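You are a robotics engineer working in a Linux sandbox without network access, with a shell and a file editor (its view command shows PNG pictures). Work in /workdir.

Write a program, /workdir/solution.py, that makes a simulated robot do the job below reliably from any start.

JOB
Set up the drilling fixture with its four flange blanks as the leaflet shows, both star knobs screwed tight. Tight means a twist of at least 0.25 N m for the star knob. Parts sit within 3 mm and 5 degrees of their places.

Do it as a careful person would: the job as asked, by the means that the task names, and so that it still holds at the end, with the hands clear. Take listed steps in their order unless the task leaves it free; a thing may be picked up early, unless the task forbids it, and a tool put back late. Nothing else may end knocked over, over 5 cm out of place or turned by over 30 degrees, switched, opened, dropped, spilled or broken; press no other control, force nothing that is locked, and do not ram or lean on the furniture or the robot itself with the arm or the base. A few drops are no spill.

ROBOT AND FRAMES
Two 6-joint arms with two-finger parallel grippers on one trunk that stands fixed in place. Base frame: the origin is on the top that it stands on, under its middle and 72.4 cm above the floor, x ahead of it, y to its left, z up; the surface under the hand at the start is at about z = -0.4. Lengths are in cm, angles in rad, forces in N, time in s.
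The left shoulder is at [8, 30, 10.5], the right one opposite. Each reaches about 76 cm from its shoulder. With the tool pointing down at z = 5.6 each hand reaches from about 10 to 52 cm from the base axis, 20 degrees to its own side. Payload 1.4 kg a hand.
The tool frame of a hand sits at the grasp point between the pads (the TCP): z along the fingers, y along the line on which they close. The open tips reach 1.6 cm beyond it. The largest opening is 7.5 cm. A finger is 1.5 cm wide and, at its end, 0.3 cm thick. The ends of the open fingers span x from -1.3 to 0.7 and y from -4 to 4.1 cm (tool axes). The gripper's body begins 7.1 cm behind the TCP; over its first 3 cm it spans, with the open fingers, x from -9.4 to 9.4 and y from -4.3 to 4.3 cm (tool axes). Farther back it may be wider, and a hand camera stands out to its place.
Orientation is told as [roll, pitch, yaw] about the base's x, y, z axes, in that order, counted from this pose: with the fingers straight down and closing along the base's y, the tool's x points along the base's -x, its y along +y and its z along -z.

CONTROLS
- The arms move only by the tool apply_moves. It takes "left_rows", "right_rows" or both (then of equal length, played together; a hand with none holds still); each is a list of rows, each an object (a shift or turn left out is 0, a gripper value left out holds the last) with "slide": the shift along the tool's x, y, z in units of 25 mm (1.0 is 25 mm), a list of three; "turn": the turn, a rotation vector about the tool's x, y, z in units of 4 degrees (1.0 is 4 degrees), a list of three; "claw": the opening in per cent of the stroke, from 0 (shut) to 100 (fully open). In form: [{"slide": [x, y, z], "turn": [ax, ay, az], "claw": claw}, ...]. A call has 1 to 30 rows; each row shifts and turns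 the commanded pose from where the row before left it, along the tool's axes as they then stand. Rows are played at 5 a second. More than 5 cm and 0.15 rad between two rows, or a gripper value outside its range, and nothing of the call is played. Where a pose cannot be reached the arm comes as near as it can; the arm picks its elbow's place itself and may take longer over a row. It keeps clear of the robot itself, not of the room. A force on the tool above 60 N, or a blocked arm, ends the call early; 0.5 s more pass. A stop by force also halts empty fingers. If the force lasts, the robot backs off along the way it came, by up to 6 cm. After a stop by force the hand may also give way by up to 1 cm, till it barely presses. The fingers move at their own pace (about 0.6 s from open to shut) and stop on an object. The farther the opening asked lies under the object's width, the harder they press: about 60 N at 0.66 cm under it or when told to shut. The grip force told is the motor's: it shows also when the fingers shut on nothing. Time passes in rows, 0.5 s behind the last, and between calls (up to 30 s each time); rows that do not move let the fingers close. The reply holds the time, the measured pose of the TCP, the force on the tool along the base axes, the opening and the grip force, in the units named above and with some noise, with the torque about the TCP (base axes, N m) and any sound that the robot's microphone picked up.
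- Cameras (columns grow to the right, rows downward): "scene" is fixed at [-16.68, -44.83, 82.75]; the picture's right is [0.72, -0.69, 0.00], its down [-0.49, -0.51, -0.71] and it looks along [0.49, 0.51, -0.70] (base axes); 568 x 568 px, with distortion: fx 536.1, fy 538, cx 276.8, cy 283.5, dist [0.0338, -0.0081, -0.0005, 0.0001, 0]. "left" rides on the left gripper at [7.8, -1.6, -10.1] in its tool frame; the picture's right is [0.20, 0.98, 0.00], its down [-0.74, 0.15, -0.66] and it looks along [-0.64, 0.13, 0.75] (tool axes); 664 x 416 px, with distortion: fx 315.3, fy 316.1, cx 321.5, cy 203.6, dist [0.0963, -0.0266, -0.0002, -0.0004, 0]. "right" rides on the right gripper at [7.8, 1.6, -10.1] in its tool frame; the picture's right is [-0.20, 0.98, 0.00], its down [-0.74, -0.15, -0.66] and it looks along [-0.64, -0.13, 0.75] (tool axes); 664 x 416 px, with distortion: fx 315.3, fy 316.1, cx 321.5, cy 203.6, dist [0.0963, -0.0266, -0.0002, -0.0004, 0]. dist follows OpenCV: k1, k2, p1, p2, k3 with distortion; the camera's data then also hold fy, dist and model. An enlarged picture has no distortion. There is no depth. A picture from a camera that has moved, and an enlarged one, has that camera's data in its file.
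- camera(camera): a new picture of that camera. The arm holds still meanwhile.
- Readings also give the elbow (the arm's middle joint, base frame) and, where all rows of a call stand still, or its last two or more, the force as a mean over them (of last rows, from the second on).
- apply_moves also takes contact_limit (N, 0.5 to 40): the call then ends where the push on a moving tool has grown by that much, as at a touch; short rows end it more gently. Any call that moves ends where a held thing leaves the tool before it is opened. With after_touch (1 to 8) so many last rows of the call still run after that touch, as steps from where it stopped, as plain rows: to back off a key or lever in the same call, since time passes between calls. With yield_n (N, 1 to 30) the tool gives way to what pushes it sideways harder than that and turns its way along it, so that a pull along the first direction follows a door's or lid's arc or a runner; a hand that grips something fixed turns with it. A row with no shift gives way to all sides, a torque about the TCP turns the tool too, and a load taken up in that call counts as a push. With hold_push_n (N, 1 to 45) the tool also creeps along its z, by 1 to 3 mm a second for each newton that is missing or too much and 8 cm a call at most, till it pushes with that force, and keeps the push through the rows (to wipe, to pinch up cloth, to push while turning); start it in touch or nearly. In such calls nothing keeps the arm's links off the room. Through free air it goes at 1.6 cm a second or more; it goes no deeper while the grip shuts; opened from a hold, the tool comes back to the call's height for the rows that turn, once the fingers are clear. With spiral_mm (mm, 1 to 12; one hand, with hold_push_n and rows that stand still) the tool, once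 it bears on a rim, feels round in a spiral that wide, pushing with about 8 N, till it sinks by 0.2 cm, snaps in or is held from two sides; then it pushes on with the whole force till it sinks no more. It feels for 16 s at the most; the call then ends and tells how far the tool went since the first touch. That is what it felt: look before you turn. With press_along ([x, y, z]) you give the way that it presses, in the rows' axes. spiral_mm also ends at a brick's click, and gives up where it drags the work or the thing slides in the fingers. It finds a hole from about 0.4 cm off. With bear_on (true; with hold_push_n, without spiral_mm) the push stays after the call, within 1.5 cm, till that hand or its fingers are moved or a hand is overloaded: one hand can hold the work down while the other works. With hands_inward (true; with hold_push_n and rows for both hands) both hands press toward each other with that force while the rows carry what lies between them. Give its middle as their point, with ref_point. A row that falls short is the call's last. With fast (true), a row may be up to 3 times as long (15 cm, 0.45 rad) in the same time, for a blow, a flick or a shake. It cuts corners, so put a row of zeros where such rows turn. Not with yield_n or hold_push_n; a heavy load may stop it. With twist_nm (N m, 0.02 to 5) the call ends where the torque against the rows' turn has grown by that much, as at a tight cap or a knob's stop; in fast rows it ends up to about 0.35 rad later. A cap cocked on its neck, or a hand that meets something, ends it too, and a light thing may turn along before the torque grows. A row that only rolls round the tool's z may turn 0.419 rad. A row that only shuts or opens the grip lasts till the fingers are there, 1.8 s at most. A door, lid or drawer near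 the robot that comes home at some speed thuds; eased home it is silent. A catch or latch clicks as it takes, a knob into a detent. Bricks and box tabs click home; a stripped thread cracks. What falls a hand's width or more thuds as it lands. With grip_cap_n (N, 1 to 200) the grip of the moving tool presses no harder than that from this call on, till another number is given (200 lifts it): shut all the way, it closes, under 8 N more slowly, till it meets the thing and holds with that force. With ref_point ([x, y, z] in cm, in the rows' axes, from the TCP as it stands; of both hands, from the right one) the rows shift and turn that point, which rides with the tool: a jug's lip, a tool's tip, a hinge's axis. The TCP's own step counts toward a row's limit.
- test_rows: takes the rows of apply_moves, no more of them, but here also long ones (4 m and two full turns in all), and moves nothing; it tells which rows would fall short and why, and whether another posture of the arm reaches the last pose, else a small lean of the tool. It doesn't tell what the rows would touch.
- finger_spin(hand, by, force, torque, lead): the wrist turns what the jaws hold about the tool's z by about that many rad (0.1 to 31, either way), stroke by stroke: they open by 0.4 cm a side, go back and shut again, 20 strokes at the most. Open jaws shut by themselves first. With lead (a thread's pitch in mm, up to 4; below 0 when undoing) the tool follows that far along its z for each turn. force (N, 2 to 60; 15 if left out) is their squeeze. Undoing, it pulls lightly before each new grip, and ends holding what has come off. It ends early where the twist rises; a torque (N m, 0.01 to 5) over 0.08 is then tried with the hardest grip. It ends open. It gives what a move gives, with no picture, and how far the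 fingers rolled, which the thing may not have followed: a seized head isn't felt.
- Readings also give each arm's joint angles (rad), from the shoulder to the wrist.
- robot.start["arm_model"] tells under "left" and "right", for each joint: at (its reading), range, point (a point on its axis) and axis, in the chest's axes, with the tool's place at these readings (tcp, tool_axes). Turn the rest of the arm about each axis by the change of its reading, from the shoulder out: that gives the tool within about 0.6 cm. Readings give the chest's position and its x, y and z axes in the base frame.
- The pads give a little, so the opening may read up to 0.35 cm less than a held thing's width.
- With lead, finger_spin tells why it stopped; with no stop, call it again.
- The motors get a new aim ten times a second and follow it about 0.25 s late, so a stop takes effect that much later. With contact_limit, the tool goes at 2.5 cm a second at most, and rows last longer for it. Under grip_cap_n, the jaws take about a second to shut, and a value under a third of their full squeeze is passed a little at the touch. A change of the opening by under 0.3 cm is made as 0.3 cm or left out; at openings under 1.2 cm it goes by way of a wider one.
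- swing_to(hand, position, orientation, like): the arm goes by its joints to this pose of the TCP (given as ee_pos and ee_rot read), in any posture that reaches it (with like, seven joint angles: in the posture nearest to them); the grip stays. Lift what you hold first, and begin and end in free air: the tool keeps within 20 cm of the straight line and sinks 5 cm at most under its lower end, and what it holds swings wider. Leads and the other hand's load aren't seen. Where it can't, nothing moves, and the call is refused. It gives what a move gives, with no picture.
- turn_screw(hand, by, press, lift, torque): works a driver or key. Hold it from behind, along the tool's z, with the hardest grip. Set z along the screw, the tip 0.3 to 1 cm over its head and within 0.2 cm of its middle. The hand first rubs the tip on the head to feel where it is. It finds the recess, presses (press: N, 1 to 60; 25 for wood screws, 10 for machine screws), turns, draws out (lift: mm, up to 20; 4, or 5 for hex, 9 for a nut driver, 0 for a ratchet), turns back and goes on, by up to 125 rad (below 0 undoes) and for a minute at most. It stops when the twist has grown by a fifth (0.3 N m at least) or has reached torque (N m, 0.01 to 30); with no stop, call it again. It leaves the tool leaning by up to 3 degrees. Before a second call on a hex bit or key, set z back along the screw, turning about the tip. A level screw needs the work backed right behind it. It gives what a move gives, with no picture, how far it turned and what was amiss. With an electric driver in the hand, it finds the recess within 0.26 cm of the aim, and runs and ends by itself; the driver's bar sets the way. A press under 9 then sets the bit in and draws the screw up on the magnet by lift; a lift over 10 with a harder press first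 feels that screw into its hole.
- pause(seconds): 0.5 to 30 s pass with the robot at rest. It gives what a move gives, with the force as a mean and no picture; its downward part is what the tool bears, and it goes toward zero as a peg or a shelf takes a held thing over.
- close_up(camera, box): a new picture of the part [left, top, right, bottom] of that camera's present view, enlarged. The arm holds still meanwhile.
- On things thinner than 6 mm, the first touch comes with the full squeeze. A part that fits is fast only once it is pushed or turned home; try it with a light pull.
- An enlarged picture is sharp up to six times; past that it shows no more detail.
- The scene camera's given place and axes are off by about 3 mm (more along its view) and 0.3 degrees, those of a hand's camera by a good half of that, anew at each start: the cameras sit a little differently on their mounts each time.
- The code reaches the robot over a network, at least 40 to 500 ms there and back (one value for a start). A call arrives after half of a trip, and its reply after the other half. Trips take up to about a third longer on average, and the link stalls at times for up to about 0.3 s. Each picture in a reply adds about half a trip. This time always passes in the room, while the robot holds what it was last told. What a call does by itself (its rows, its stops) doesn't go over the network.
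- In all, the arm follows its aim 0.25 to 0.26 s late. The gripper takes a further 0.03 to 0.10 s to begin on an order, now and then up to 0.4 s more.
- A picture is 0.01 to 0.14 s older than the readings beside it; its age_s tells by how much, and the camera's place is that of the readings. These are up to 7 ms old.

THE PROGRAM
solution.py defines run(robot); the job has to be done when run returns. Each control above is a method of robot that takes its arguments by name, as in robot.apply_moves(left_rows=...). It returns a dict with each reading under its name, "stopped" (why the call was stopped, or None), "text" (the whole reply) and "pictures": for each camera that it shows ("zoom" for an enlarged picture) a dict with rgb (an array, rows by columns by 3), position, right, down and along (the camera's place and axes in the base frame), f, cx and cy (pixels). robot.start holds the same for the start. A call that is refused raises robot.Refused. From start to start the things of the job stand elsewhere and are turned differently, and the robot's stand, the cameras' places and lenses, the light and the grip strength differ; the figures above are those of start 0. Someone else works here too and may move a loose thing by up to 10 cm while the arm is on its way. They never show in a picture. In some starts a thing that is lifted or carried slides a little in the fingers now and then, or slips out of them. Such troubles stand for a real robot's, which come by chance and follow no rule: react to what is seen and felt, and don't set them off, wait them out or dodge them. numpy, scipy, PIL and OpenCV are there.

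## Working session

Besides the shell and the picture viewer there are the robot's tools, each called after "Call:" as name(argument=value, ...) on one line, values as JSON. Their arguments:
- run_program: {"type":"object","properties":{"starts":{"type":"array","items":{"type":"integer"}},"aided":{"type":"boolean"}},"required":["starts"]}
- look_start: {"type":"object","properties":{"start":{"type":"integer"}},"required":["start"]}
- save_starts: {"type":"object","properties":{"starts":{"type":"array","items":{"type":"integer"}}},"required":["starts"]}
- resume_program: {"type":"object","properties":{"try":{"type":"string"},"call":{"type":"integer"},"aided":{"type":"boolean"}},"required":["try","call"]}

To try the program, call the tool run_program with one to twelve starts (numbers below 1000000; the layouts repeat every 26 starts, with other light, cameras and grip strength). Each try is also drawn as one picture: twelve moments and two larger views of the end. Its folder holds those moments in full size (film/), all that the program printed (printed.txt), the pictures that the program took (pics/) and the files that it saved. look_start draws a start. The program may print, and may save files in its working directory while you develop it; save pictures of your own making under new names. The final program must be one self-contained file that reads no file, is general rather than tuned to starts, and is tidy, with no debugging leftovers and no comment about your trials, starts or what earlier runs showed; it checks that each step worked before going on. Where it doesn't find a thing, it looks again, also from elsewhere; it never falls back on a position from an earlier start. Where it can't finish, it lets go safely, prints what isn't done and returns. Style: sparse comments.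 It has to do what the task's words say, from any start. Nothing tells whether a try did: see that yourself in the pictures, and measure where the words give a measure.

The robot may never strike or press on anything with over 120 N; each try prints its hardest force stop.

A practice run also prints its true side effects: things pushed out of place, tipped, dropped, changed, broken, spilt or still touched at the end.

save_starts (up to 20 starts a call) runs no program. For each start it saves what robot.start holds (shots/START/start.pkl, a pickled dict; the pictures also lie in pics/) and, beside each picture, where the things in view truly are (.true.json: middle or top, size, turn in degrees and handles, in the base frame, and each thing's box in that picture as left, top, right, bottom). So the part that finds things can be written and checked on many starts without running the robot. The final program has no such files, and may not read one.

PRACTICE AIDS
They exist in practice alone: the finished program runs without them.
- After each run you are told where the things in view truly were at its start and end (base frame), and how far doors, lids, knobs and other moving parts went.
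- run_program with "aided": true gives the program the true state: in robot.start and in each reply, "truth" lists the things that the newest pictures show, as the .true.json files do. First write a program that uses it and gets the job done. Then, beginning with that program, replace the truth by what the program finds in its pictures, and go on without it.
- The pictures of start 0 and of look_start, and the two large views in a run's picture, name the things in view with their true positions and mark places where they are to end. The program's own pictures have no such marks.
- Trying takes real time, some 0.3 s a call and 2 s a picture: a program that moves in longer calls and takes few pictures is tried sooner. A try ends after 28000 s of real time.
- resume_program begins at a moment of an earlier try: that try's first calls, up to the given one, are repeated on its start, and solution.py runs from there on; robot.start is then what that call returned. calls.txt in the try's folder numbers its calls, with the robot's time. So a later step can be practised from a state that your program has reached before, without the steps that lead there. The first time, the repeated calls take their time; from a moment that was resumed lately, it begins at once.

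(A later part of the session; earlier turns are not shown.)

```bash
cd /workdir && cat src/10_base.py src/35_parts.py src/50_room.py src/75_survey.py src/87_knob.py
```

```text
"""Sets up the drilling fixture as its leaflet shows. Lengths are in cm, angles in rad."""
import contextlib
import copy
import functools
import itertools
from types import SimpleNamespace

import cv2
import numpy as np
from scipy import ndimage
from scipy.optimize import linear_sum_assignment
from scipy.spatial import ConvexHull
from scipy.spatial.distance import cdist
from scipy.spatial.transform import Rotation

PI = np.pi
DEG = PI / 180
EX, EY, EZ = np.eye(3)
norm = np.linalg.norm


# ---------------------------------------------------------------- geometry

def unit(v):
    v = np.asarray(v, float)
    return v / np.maximum(norm(v, axis=-1, keepdims=True), 1e-12)


def wrap(angle, period=2 * PI):
    return (angle + period / 2) % period - period / 2


def rot(vector):
    return cv2.Rodrigues(np.asarray(vector, float))[0]


def rotvec(R):
    return Rotation.from_matrix(R).as_rotvec()


def about(axis, angle):
    """Rotation matrices about the coordinate axis 0, 1 or 2 for any array of angles."""
    c, s = np.cos(angle), np.sin(angle)
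    i, j = (axis + 1) % 3, (axis + 2) % 3
    R = np.zeros(np.shape(angle) + (3, 3))
    R[..., axis, axis] = 1
    R[..., i, i] = R[..., j, j] = c
    R[..., j, i], R[..., i, j] = s, -s
    return R


def turn_onto(a, b):
    """The smallest rotation that takes direction a to direction b."""
    axis = np.cross(a, b)
    return rot(unit(axis) * np.arctan2(norm(axis), np.dot(a, b)))


def angle_between(a, b):
    return np.arctan2(norm(np.cross(a, b)), np.dot(a, b))


def frame(p=(0, 0, 0), R=np.eye(3)):
    p = np.asarray(p, float)
    T = np.zeros(np.broadcast_shapes(p.shape[:-1], R.shape[:-2]) + (4, 4))
    T[..., :3, :3], T[..., :3, 3], T[..., 3, 3] = R, p, 1
    return T


def inverse(T):
    R = np.swapaxes(T[..., :3, :3], -1, -2)
    return frame(-(R @ T[..., :3, 3:])[..., 0], R)


def apply(T, points):
    return np.asarray(points, float) @ T[:3, :3].T + T[:3, 3]


def shifted(T, by):
    return frame(T[..., :3, 3] + by, T[..., :3, :3])


def blend(A, B, s):
    R = A[:3, :3] @ rot(s * rotvec(A[:3, :3].T @ B[:3, :3]))
    return frame(A[:3, 3] + s * (B[:3, 3] - A[:3, 3]), R)


def difference(A, B):
    """Shift and turn that lead from pose A to pose B, in A's axes."""
    D = inverse(A) @ B
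    return np.r_[D[:3, 3], rotvec(D[:3, :3])]


def nudged(T, step):
    return T @ frame(step[:3], rot(step[3:6]))


def star(tip, valley):
    share = np.array([-0.12, 0.12, 0.3, 0.5, 0.7])
    radii = np.tile([tip, tip, valley + 0.09, valley, valley + 0.09], 8)
    a = ((np.arange(8)[:, None] + share + 0.5) * PI / 4).ravel()
    return np.c_[radii * np.cos(a), radii * np.sin(a)]


RIM = 1
SHANK = [(0, 0), (0.45, 0, RIM), (0.595, 0.28), (0.595, 1.4, RIM)]
SOLIDS = {
    'pin': Solid(Turned(SHANK + [(1.595, 1.4, RIM), (1.595, 2.4, RIM), (0.775, 2.4, RIM), (0.775, 3.35),
                                 (0.575, 3.7, RIM), (0, 3.7)])),
    'ball': Solid(Turned(SHANK + [(1.095, 1.4, RIM), (1.095, 2.6, RIM), (0.4, 2.6, RIM), (0.4, 3.6), (0, 3.6)]),
                  Sphere(0.885, 4.3)),
    'puck': Solid(Turned(SHANK + [(1.295, 1.4, RIM), (1.295, 3.82), (1.235, 3.9, RIM), (0, 3.9)])),
    'spring': Solid(Turned([(0.59, 0), (0.91, 0.08, RIM), (0.91, 2.9), (0.865, 3.04, RIM), (0.59, 3.01, RIM)]),
                    spacing=0.15),
    'flange': Solid(Turned([(0.8, 0), (2.6, 0.06, RIM), (2.6, 0.9), (2.53, 0.99, RIM), (1.6, 1.06, RIM), (1.6, 2.1),
                            (1.52, 2.19, RIM), (0.87, 2.2, RIM)]), spacing=0.25),
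    'washer': Solid(Turned([(0.53, 0), (1.24, 0.05, RIM), (1.24, 0.7), (1.18, 0.79, RIM), (0.63, 0.8, RIM)]),
                    spacing=0.15),
    'knob': Solid(Prism(star(2.05, 1.7), 1.0, 2.28, [(0, 0, 0.545)]),
                  Turned([(0.5, 0), (1.095, 0, RIM), (1.095, 1.0), (0.5, 1.0)]), spacing=0.15),
    'clamp': Solid(Prism(rectangle(12, 2.6), 0.6, 1.9, [(0, 0, 0.555)], sharp=True),
                   *(Turned([(0, 0), (0.55, 0, RIM), (0.7, 0.6), (0, 0.6)], (x, 0)) for x in (-4.5, 4.5)), spacing=0.3),
}
WEIGHTS = {'pin': 0.9, 'ball': 0.55, 'puck': 1.2, 'spring': 0.15, 'flange': 0.7, 'washer': 0.25, 'knob': 0.45,
           'clamp': 2.9}
LANDMARKS = {kind: Solid(*SOLIDS[kind].pieces, spacing=0.6) for kind in ('flange', 'puck')}

PLATE_SIZE, PLATE_HEIGHT, STUD_HEIGHT = (25.02, 17.02), 2.2, 6.97
PIN_HOLES = [(x, y) for x in (-7, 7) for y in (4.5, -4.5)]
BALL_HOLE, PUCK_HOLE = (0, -4.5), (0, 4.5)
HOLES = PIN_HOLES + [BALL_HOLE, PUCK_HOLE]
STUDS = [(-7, 0), (7, 0)]
STUD = Solid(Turned([(0, 0), (0.485, 0, RIM), (0.485, STUD_HEIGHT - 0.15), (0.42, STUD_HEIGHT, RIM), (0, STUD_HEIGHT)]),
             spacing=0.4)
PLATE = Solid(Prism(rectangle(*PLATE_SIZE), -PLATE_HEIGHT, 0, [(x, y, 0.595) for x, y in HOLES]), spacing=0.6)
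PLATE.blocks.append(slab(31, 3, -PLATE_HEIGHT, -0.3))
LUG = np.array(list(itertools.product((12.5, 15.1), (-1.3, 1.3), (-PLATE_HEIGHT, -1.1))))
LEAFLET_SLOPE = 60 * DEG
LEAFLET = Solid(Prism(rectangle(42, 29.7) + [0, 14.85], -0.05, 0), spacing=1.0)
LEAFLET.blocks = [slab(44, 31, -1, 0.7, (0, 15.5)), slab(44, 18, -9, 0, (0, 15)), slab(44, 8, -22, 0, (0, 15))]
BOARDS = [(Solid(Prism(rectangle(19.05, 12), 0, 1.98), spacing=0.6), -1),
          (Solid(Prism(rectangle(14, 9.6), 0, 1.2), spacing=0.6), 1)]


# ---------------------------------------------------------------- the room

class Trouble(Exception):
    """A step did not work."""


class Thing:
    def __init__(self, kind, pose, solid=None):
        self.kind, self.pose, self.solid = kind, pose, solid or SOLIDS[kind]
        self.setbacks = 0

    def centre(self):
        return apply(self.pose, self.solid.middle)

    def flipped(self):
        heights = self.solid.pieces[0].corners()[:, 2]
        return Thing(self.kind, self.pose @ frame((heights.min() + heights.max()) * EZ, about(0, PI)))

    def blocks(self):
        return [block.moved(self.pose) for block in self.solid.blocks]


def fixture(plate):
    return [Thing('plate', plate, PLATE)] + [Thing('stud', plate @ frame([*at, 0]), STUD) for at in STUDS]


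def staged(view, camera, things, covers=()):
    """The things as fit_edges takes them."""
    return [(view, camera, thing.solid, thing.pose, [(t.solid, t.pose) for t in [*things, *covers] if t is not thing])
            for thing in things]


class Room:
    def __init__(self):
        self.level, self.origin, self.plate = -0.4, np.zeros(3), None
        self.furniture, self.loose, self.fitted = [], [], []
        self.unknown_height, self.long_lost = 6.5, None

    def things(self):
        return self.furniture + self.loose + self.fitted

    def near(self, thing):
        """The fixed things that may hide some of this one."""
        return [other for other in self.furniture + self.fitted if other.kind != 'leaflet' and other is not thing and
                norm(other.centre() - thing.centre()) < other.solid.reach + 9]

    def is_open(self, points):
        """Which points lie where a part may be: within reach, off the robot and not behind the leaflet."""
        reach = np.hypot(points[:, 0] - 6, abs(points[:, 1]) - 30)
        good = (reach < 74) & (reach > 4.5) & (norm(points[:, :2], axis=1) > 5.5)
        good &= (abs(apply(inverse(self.plate), points)[:, :2]) < [64, 46]).all(1)
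        for thing in self.furniture:
            if thing.kind == 'leaflet':
                local = apply(inverse(thing.pose), points)
                good &= (local[:, 2] > -0.5) | (abs(local[:, 0]) > 21 - local[:, 2] / 2)
        return good

    def over_plate(self, point):
        return (abs(apply(inverse(self.plate), point)[:2]) < np.divide(PLATE_SIZE, 2)).all()

    def gap_to_fitted(self, points):
        return min((block.distance(points).min() for thing in self.fitted for block in thing.blocks()), default=9)

    def has_room_for(self, thing):
        """Whether a sighted thing neither is a fitted part nor reaches into one."""
        sight, hull = unit(thing.centre() - thing.eye), apply(thing.pose, thing.solid.hull)
        return (self.gap_to_fitted(thing.centre()) > -0.4 and self.gap_to_fitted(hull) > -0.9 and
                all(norm(np.cross(t.centre() - thing.eye, sight)) > 0.7 for t in self.fitted if t.kind == thing.kind))

    def bare(self, view):
        """A copy of the view without the leaflet, the lugs and what stands on the plate."""
        view = View(view.rgb, view.f, view.centre, view.pose, view.free.copy())
        for thing in self.furniture + self.fitted:
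            if thing.kind not in ('plate', 'board'):
                view.hide(apply(thing.pose, thing.solid.hull + 0.15 * np.sign(thing.solid.hull - thing.solid.middle)))
        for side in (-1, 1):
            view.hide(apply(self.plate, LUG * [side, 1, 1]))
        return view

    def pole(self):
        return POLE + [*self.origin, 0]

    def walls(self):
        """The wall behind the table, which runs about as the plate and the leaflet do."""
        feet = [thing.pose @ frame(R=about(0, -LEAFLET_SLOPE)) for thing in self.furniture if thing.kind == 'leaflet']
        wall = slab(300, 40, -99, 99, (0, 42.5))
        return [wall.moved(blend(self.plate @ frame(22.5 * EY), foot, 0.5)) for foot in feet]

    def blocks(self, without=()):
        table = slab(400, 400, self.level - 50, self.level + self.unknown_height)
        return ([table] + [block.moved(frame(self.origin)) for block in STAND] + self.walls() +
                [block for thing in self.things() if thing not in without for block in thing.blocks()])


# ---------------------------------------------------------------- keeping track of the parts

COUNTS = {'pin': 4, 'ball': 1, 'puck': 1, 'spring': 2, 'flange': 4, 'clamp': 2, 'washer': 2, 'knob': 2}


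def crossing(first, second):
    """Where the lines of sight of two sightings pass each other, and how closely."""
    rays = unit([first.centre() - first.eye, second.centre() - second.eye])
    A = rays.T * [1, -1]
    along = np.linalg.solve(A.T @ A + 0.02 * np.eye(2), A.T @ (second.centre() - first.centre()))
    ends = np.array([first.centre(), second.centre()]) + np.clip(along, -2.6, 2.6)[:, None] * rays
    return ends.mean(0), norm(ends[0] - ends[1])


class Survey:
    """Gathers sightings from all cameras and keeps the likeliest ones as the room's loose parts."""
    SURE, SETTLED = 0.16, 0.5

    def __init__(self, rig):
        self.rig, self.room, self.sightings, self.refuted, self.last_taken = rig, rig.room, [], [], None
        cells = np.array(list(itertools.product(np.arange(-63, 64, 3.0), np.arange(-45, 43, 3.0), [-PLATE_HEIGHT])))
        cells[(abs(cells[:, :2]) < np.divide(PLATE_SIZE, 2)).all(1), 2] = 0
        cells = cells[self.room.is_open(apply(self.room.plate, cells))]
        self.cells = apply(self.room.plate, cells)
        self.likely = np.exp(-(cells[:, 0] / 50) ** 4 - (cells[:, 1] / 33) ** 4) + 0.02
        self.unseen = self.likely.copy()

    def wanted(self, kind):
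        taken = self.room.fitted + [arm.held for arm in self.rig.arms if arm.held]
        return COUNTS[kind] - sum(thing.kind == kind for thing in taken)

    def missing(self):
        return [kind for kind in COUNTS if
                sum(thing.kind == kind and thing.weight > self.SURE for thing in self.room.loose) < self.wanted(kind)]

    def choose(self):
        self.room.loose = chosen = []
        for thing in sorted(self.sightings, key=lambda t: -t.weight):
            if sum(other.kind == thing.kind for other in chosen) < self.wanted(thing.kind) and not any(
                    block.distance(thing.centre()) < -0.1 or norm(other.centre()[:2] - thing.centre()[:2]) < 1
                    for other in chosen for block in other.blocks()):
                chosen.append(thing)

    def add(self, thing):
        refuted = sum(t.kind == thing.kind and norm(t.centre() - thing.centre()) < 2 for t in self.refuted)
        thing.quality *= 0.4 ** refuted
        thing.weight = thing.quality
        for other in self.sightings:
            middle, gap = crossing(thing, other)
            if other.kind == thing.kind and gap < 1.1:
                apart = norm(thing.centre() - other.centre())
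                both = other.weight + thing.weight * (norm(thing.eye - other.eye) > 3)
                other.weight = max(other.weight, thing.weight, min(both, 2.5 * max(other.quality, thing.quality)))
                if thing.quality > other.quality:
                    other.pose, other.quality, other.eye = thing.pose, thing.quality, thing.eye
                if apart > 1:
                    other.pose = shifted(other.pose, middle - other.centre())
                break
        else:
            self.sightings.append(thing)
        self.choose()

    def forget(self, thing):
        self.sightings = [other for other in self.sightings if other is not thing and (
            other in self.room.loose or norm(other.centre() - thing.centre()) > 3)]
        self.choose()

    def refute(self, thing):
        self.refuted.append(thing)
        self.forget(thing)
        self.doubt(thing.centre(), 10)

    def doubt(self, point, radius):
        """Marks the surroundings of a point as not yet seen."""
        self.unseen = np.maximum(self.unseen, 2 / (1 + (norm((self.cells - point)[:, :2], axis=1) / radius) ** 3))

    def visible(self, view):
        eye = view.pose[:3, 3]
        ring = self.cells[:, None] + np.array([(1.5, 0, 0), (-1.5, 0, 0), (0, 1.5, 0), (0, -1.5, 0), (0, 0, 3)])
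        shown = view.shows(view.project(ring)).all(1) & (apply(inverse(view.pose), self.cells)[:, 2] > 8)
        lines = self.cells[:, None] + np.array([1, 2.5, 4])[:, None] * unit(eye - self.cells)[:, None]
        for thing in self.room.furniture:
            if thing.kind in ('plate', 'board'):
                shown &= (thing.blocks()[0].distance(lines + 0.5 * EZ) > 0).all(1) | (
                    thing.blocks()[0].distance(self.cells + 0.5 * EZ) < 0)
        return shown * np.clip(view.f / norm(self.cells - eye, axis=1) / 7 - 0.65, 0, 0.9)

    def note(self, view):
        room, bare = self.room, self.room.bare(view)
        known = [thing for thing in room.loose if thing.weight > self.SETTLED]
        for thing in search(room, bare, notable_points(room, bare), list(filter(self.wanted, COUNTS)), known, 0.38):
            self.add(thing)
        if room.fitted and self.last_taken in self.missing():
            points = fixture_points(room, view, self.last_taken)
            for thing in search(room, unexplained(room, view), points, [self.last_taken], known, 0.45):
                self.add(thing)
        self.unseen *= 1 - self.visible(bare)

    def from_above(self):
        """Searches enlarged scene pictures of what is not yet seen."""
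        waiting = self.unseen * self.room.bare(self.rig.overlook()).shows(self.rig.scene.project(self.cells + EZ))
        while waiting.max() > 0.3 and self.missing():
            uv = self.rig.scene.project(self.cells)
            middle = np.argmax((cdist(uv, uv, 'chebyshev') < 80) @ waiting)
            view = self.rig.overlook(self.cells[middle], 100 / self.rig.scene.f * apply(
                inverse(self.rig.scene.pose), self.cells[middle])[2])
            self.note(view)
            waiting[(abs(uv - uv[middle]) < 80).all(1)] = 0
        for thing in list(self.room.loose):
            if thing.weight < self.SURE:
                self.note(self.rig.overlook(thing.centre(), 2 * thing.solid.reach))

    def from_nearby(self):
        """Takes a hand camera to where it sees most of what is not yet seen."""
        options = []
        for cell in self.rig.random.choice(len(self.cells), 6, p=self.unseen ** 2 / (self.unseen ** 2).sum()):
            for arm in self.rig.arms:
                for q in arm.viewpoints(self.cells[cell], 20, 40, 100)[:6]:
                    gain = self.unseen @ self.visible(arm.outlook(q))
                    options.append((gain / (1 + 0.1 * abs(q - arm.q).max()), arm, q))
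        for _, arm, q in sorted(options, key=lambda option: -option[0])[:5]:
            with contextlib.suppress(Trouble):
                self.rig.use(arm)
                arm.travel(q)
                return self.note(arm.look())
        return None

    def complete(self, kinds=tuple(COUNTS), views=20):
        """Looks on until all parts of these kinds are found."""
        for count in range(views):
            if set(kinds) & set(self.missing()):
                if count == 10:
                    self.unseen, self.room.long_lost = np.maximum(self.unseen, self.likely), self.last_taken
                    for arm in self.rig.arms:
                        self.rig.use(arm)
                if count in (0, 10):
                    self.from_above()
                else:
                    self.from_nearby()
        return not set(kinds) & set(self.missing())


def find_fixture(rig):
    """Finds the plate and the leaflet, and by them the wall behind the table."""
    room = rig.room
    for choice in (0, 1, 3, -2):
        for arm in rig.arms:
            arm.rest = arm.resting_postures()[choice]
            arm.park()
        whole = rig.overlook()
        plate = find_plate(rig, whole)
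        if plate is not None:
            room.plate, room.level = plate, plate[2, 3] - PLATE_HEIGHT
            room.furniture = fixture(plate) + [find_leaflet(room, whole)]
            return
    if room.plate is None:
        raise Trouble('the fixture plate is not in sight')


def look_round(rig):
    """Finds the furniture, calibrates both arms on the plate and takes stock of the parts."""
    room = rig.room
    for arm in rig.arms:
        arm.travel(np.r_[arm.q[0], arm.FOLDED[1:]])
    # The arms stay folded until the wall is known; after that they can clear the view better.
    find_fixture(rig)
    find_fixture(rig)
    places = [apply(room.plate, (28 * side, 7, -1)) for _, side in BOARDS]
    boards = [find_board(room, rig.overlook(place, 22), *board) for place, board in zip(places, BOARDS)]
    views = []
    for arm in sorted(rig.arms, key=lambda a: -norm(a.true.base - room.plate[:3, 3])):
        views += arm.calibrate()
        for k, place in enumerate(places):
            for q in arm.viewpoints(place, 30, 45)[:2]:
                if boards[k][0] < 0.5:
                    with contextlib.suppress(Trouble):
                        arm.travel(q)
                        boards[k] = max(boards[k], find_board(room, arm.look(), *BOARDS[k]), key=lambda pair: pair[0])
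        arm.park()
    room.origin = np.mean([arm.true.base - arm.nominal.base for arm in rig.arms], axis=0)
    room.furniture += [board for score, board in boards if score > 0.25]
    survey = Survey(rig)
    survey.from_above()
    for view in views:
        if survey.missing():
            survey.note(view)
    survey.complete()
    room.unknown_height = 0
    return survey


# ---------------------------------------------------------------- the star knobs

PITCH, LOBE = 0.15, PI / 4
THREAD_START, KNOB_DOWN = 6.15, 5.3
SNUG, TIGHT = 0.3, 0.48


def best_stroke(arm, knob):
    """The hold and the stroke, of one to four lobes, that suit the arm best for turning the knob."""
    poses, _, prices = holds('knob')
    some, starts = np.flatnonzero(poses[:, 2, 2] < -0.6), spun(knob.pose, 24)
    tools = (starts[None] @ inverse(poses[some])[:, None]).reshape(-1, 4, 4)
    each = price_approach(arm, tools, np.full(len(tools), Turner.OPEN), Turner.RISE, arm.room.blocks(without=[knob]))
    worst = np.maximum.accumulate([np.roll(each.reshape(-1, 24), k, axis=1) for k in range(13)])[3::3, :, ::3]
    total = worst + prices[some, None] / 2 + 16 / np.arange(1, 5)[:, None, None]
    lobes, hold, start = np.unravel_index(total.argmin(), total.shape)
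    return SimpleNamespace(price=total.min(), arm=arm, hold=poses[some[hold]], start=starts[3 * start],
                           angle=(lobes + 1) * LOBE)


class Turner:
    """Screws down a knob that sits on its stud, stroke by stroke."""
    OPEN, RISE = 5.4, 2.5

    def __init__(self, rig, knob):
        self.rig, self.knob, self.arm, self.stroke, self.snug = rig, knob, None, None, SNUG

    def gap(self):
        return self.knob.pose[2, 3] - self.rig.room.plate[2, 3] - KNOB_DOWN

    def reach(self):
        """Looks how high the knob is and how its lobes stand, and puts the open fingers round it."""
        for _ in range(3):
            arms = [self.arm] if self.arm else self.rig.arms
            self.stroke = cheapest(*(best_stroke(arm, self.knob) for arm in arms))
            if self.stroke.price >= NEVER:
                raise Trouble('no hand can turn the knob')
            arm = self.arm = self.stroke.arm
            self.rig.use(arm)
            arm.travel(arm.joints_for(shifted(self.tools(0.0), self.RISE * EZ)), self.OPEN + 1)
            found = inspect(arm, self.knob)
            seen = inverse(self.stroke.start) @ found.pose
            if found.score < 0.35 or norm(seen[:2, 3]) > 0.4:
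                raise Trouble('the knob does not show on its stud')
            turn = wrap(np.arctan2(seen[1, 0], seen[0, 0]), LOBE)
            self.knob.pose = self.stroke.start = self.stroke.start @ frame(seen[2, 3] * EZ, about(2, turn))
            if abs(turn) < 0.1:
                break
        arm.settle(self.tools(0.0), 0.15)

    def knob_poses(self, angles):
        return self.stroke.start @ frame(-np.multiply.outer(angles, EZ) * PITCH / (2 * PI), about(2, -angles))

    def tools(self, angles):
        return self.knob_poses(angles) @ inverse(self.stroke.hold)

    def swing(self, first, last, press=0.0, **options):
        tools = shifted(self.tools(np.linspace(first, last, int(abs(last - first) / 0.125) + 2)[1:]), -press * EZ)
        stopped = self.arm.play(self.arm.led([self.arm.joints_for(tool) for tool in tools]), still=2, **options)
        if stopped and 'torque' not in stopped:
            raise Trouble('the hand was held up at the knob (%s)' % stopped)
        return stopped

    def run_down(self, press):
        """Gives the knob some turns; returns whether it has begun to bear."""
        for _ in range(int(np.clip(self.gap() + 0.2, 0.25, 0.5) / PITCH * 2 * PI / self.stroke.angle) + 1):
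            self.arm.grip(0, grip_cap_n=GRIP_FORCE)
            if self.swing(0, self.stroke.angle, press, twist_nm=self.snug):
                return True
            self.arm.grip(self.OPEN)
            self.knob.pose = self.stroke.start = shifted(self.stroke.start, -self.stroke.angle * PITCH / (2 * PI) * EZ)
            sunk = self.tools(self.stroke.angle)[2, 3] - self.arm.pose()[2, 3]
            self.swing(self.stroke.angle, 0, -np.clip(sunk, 0, 0.4))
        return False

    def twist(self):
        """The torque on the hand about the stud, the joints' friction included."""
        return (self.arm.torque + np.cross(self.arm.pose()[:3, 3] - self.knob.pose[:3, 3], self.arm.force) / 100)[2]

    def pull_tight(self):
        """Turns on in small steps; returns the twist that the knob bears beyond what the empty hand feels."""
        angles = np.linspace(0, LOBE, 16)
        idle = []
        for first, last in zip(angles[:3], angles[1:]):
            self.swing(first, last)
            idle.append(self.twist())
        self.swing(angles[3], 0)
        self.arm.grip(0, grip_cap_n=200)
        felt = [0]
        for first, last in zip(angles, angles[1:]):
            self.swing(first, last)
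            felt.append(self.twist() - np.median(idle))
            if min(felt[-2:]) > TIGHT or felt[-1] > 1.5 * TIGHT:
                return felt[-1]
        return min(felt[-2:])

    def withdraw(self):
        if self.arm:
            self.arm.grip(self.OPEN)
            self.arm.rise_to(self.tools(0.0)[2, 3] + self.RISE)

    def tighten(self):
        bears, press, last_gap = False, 0.2, np.inf
        for _ in range(25):
            try:
                self.reach()
                if bears and self.gap() < 0.35:
                    twist = self.pull_tight()
                    if twist > TIGHT:
                        return twist
                    bears, self.snug = twist > SNUG / 2, min(self.snug + 0.04, TIGHT)
                else:
                    press = 0.2 if self.gap() < max(last_gap - 0.15, 0.55) else min(press + 0.3, 1.1)
                    last_gap = self.gap()
                    bears = self.run_down(press)
            except Trouble as trouble:
                print('Trying again:', trouble)
                if self.arm:
                    self.arm.failures.append(self.arm.pose())
            finally:
                with contextlib.suppress(Trouble):
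                    self.withdraw()
        raise Trouble('a knob does not come tight')
```

```bash
cd /workdir && grep -nE '#|"""' solution.py | grep -v -- '-----' | cut -c1-170 | sed -n 1,200p | grep -iE "start|trial|try|run|found|seen|earlier|batch|test|debug|todo|was " 
```

```text
419:        """Which points cannot be seen from the eye; both are given in the solid's own frame."""
745:        """The wall behind the table, which runs about as the plate and the leaflet do."""
759:    """Learns where a hand truly is from where its camera is seen to be.
857:        """Ways to try and their margins: plain ones first, then those that two growing trees offer."""
1263:    """Fits the camera's pose to the things in its picture, from further starts while the fit is poor."""
1359:    """A part's edges in all its resting poses, seen from the south: column, row and direction of each point."""
1660:        """Marks the surroundings of a point as not yet seen."""
1686:        """Searches enlarged scene pictures of what is not yet seen."""
1700:        """Takes a hand camera to where it sees most of what is not yet seen."""
1715:        """Looks on until all parts of these kinds are found."""
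1780:# Width between the fingers, lowest height on the part that they may reach, greatest lean, price, roll.
1840:        """The poses that are as good as this one by the part's symmetry."""
```

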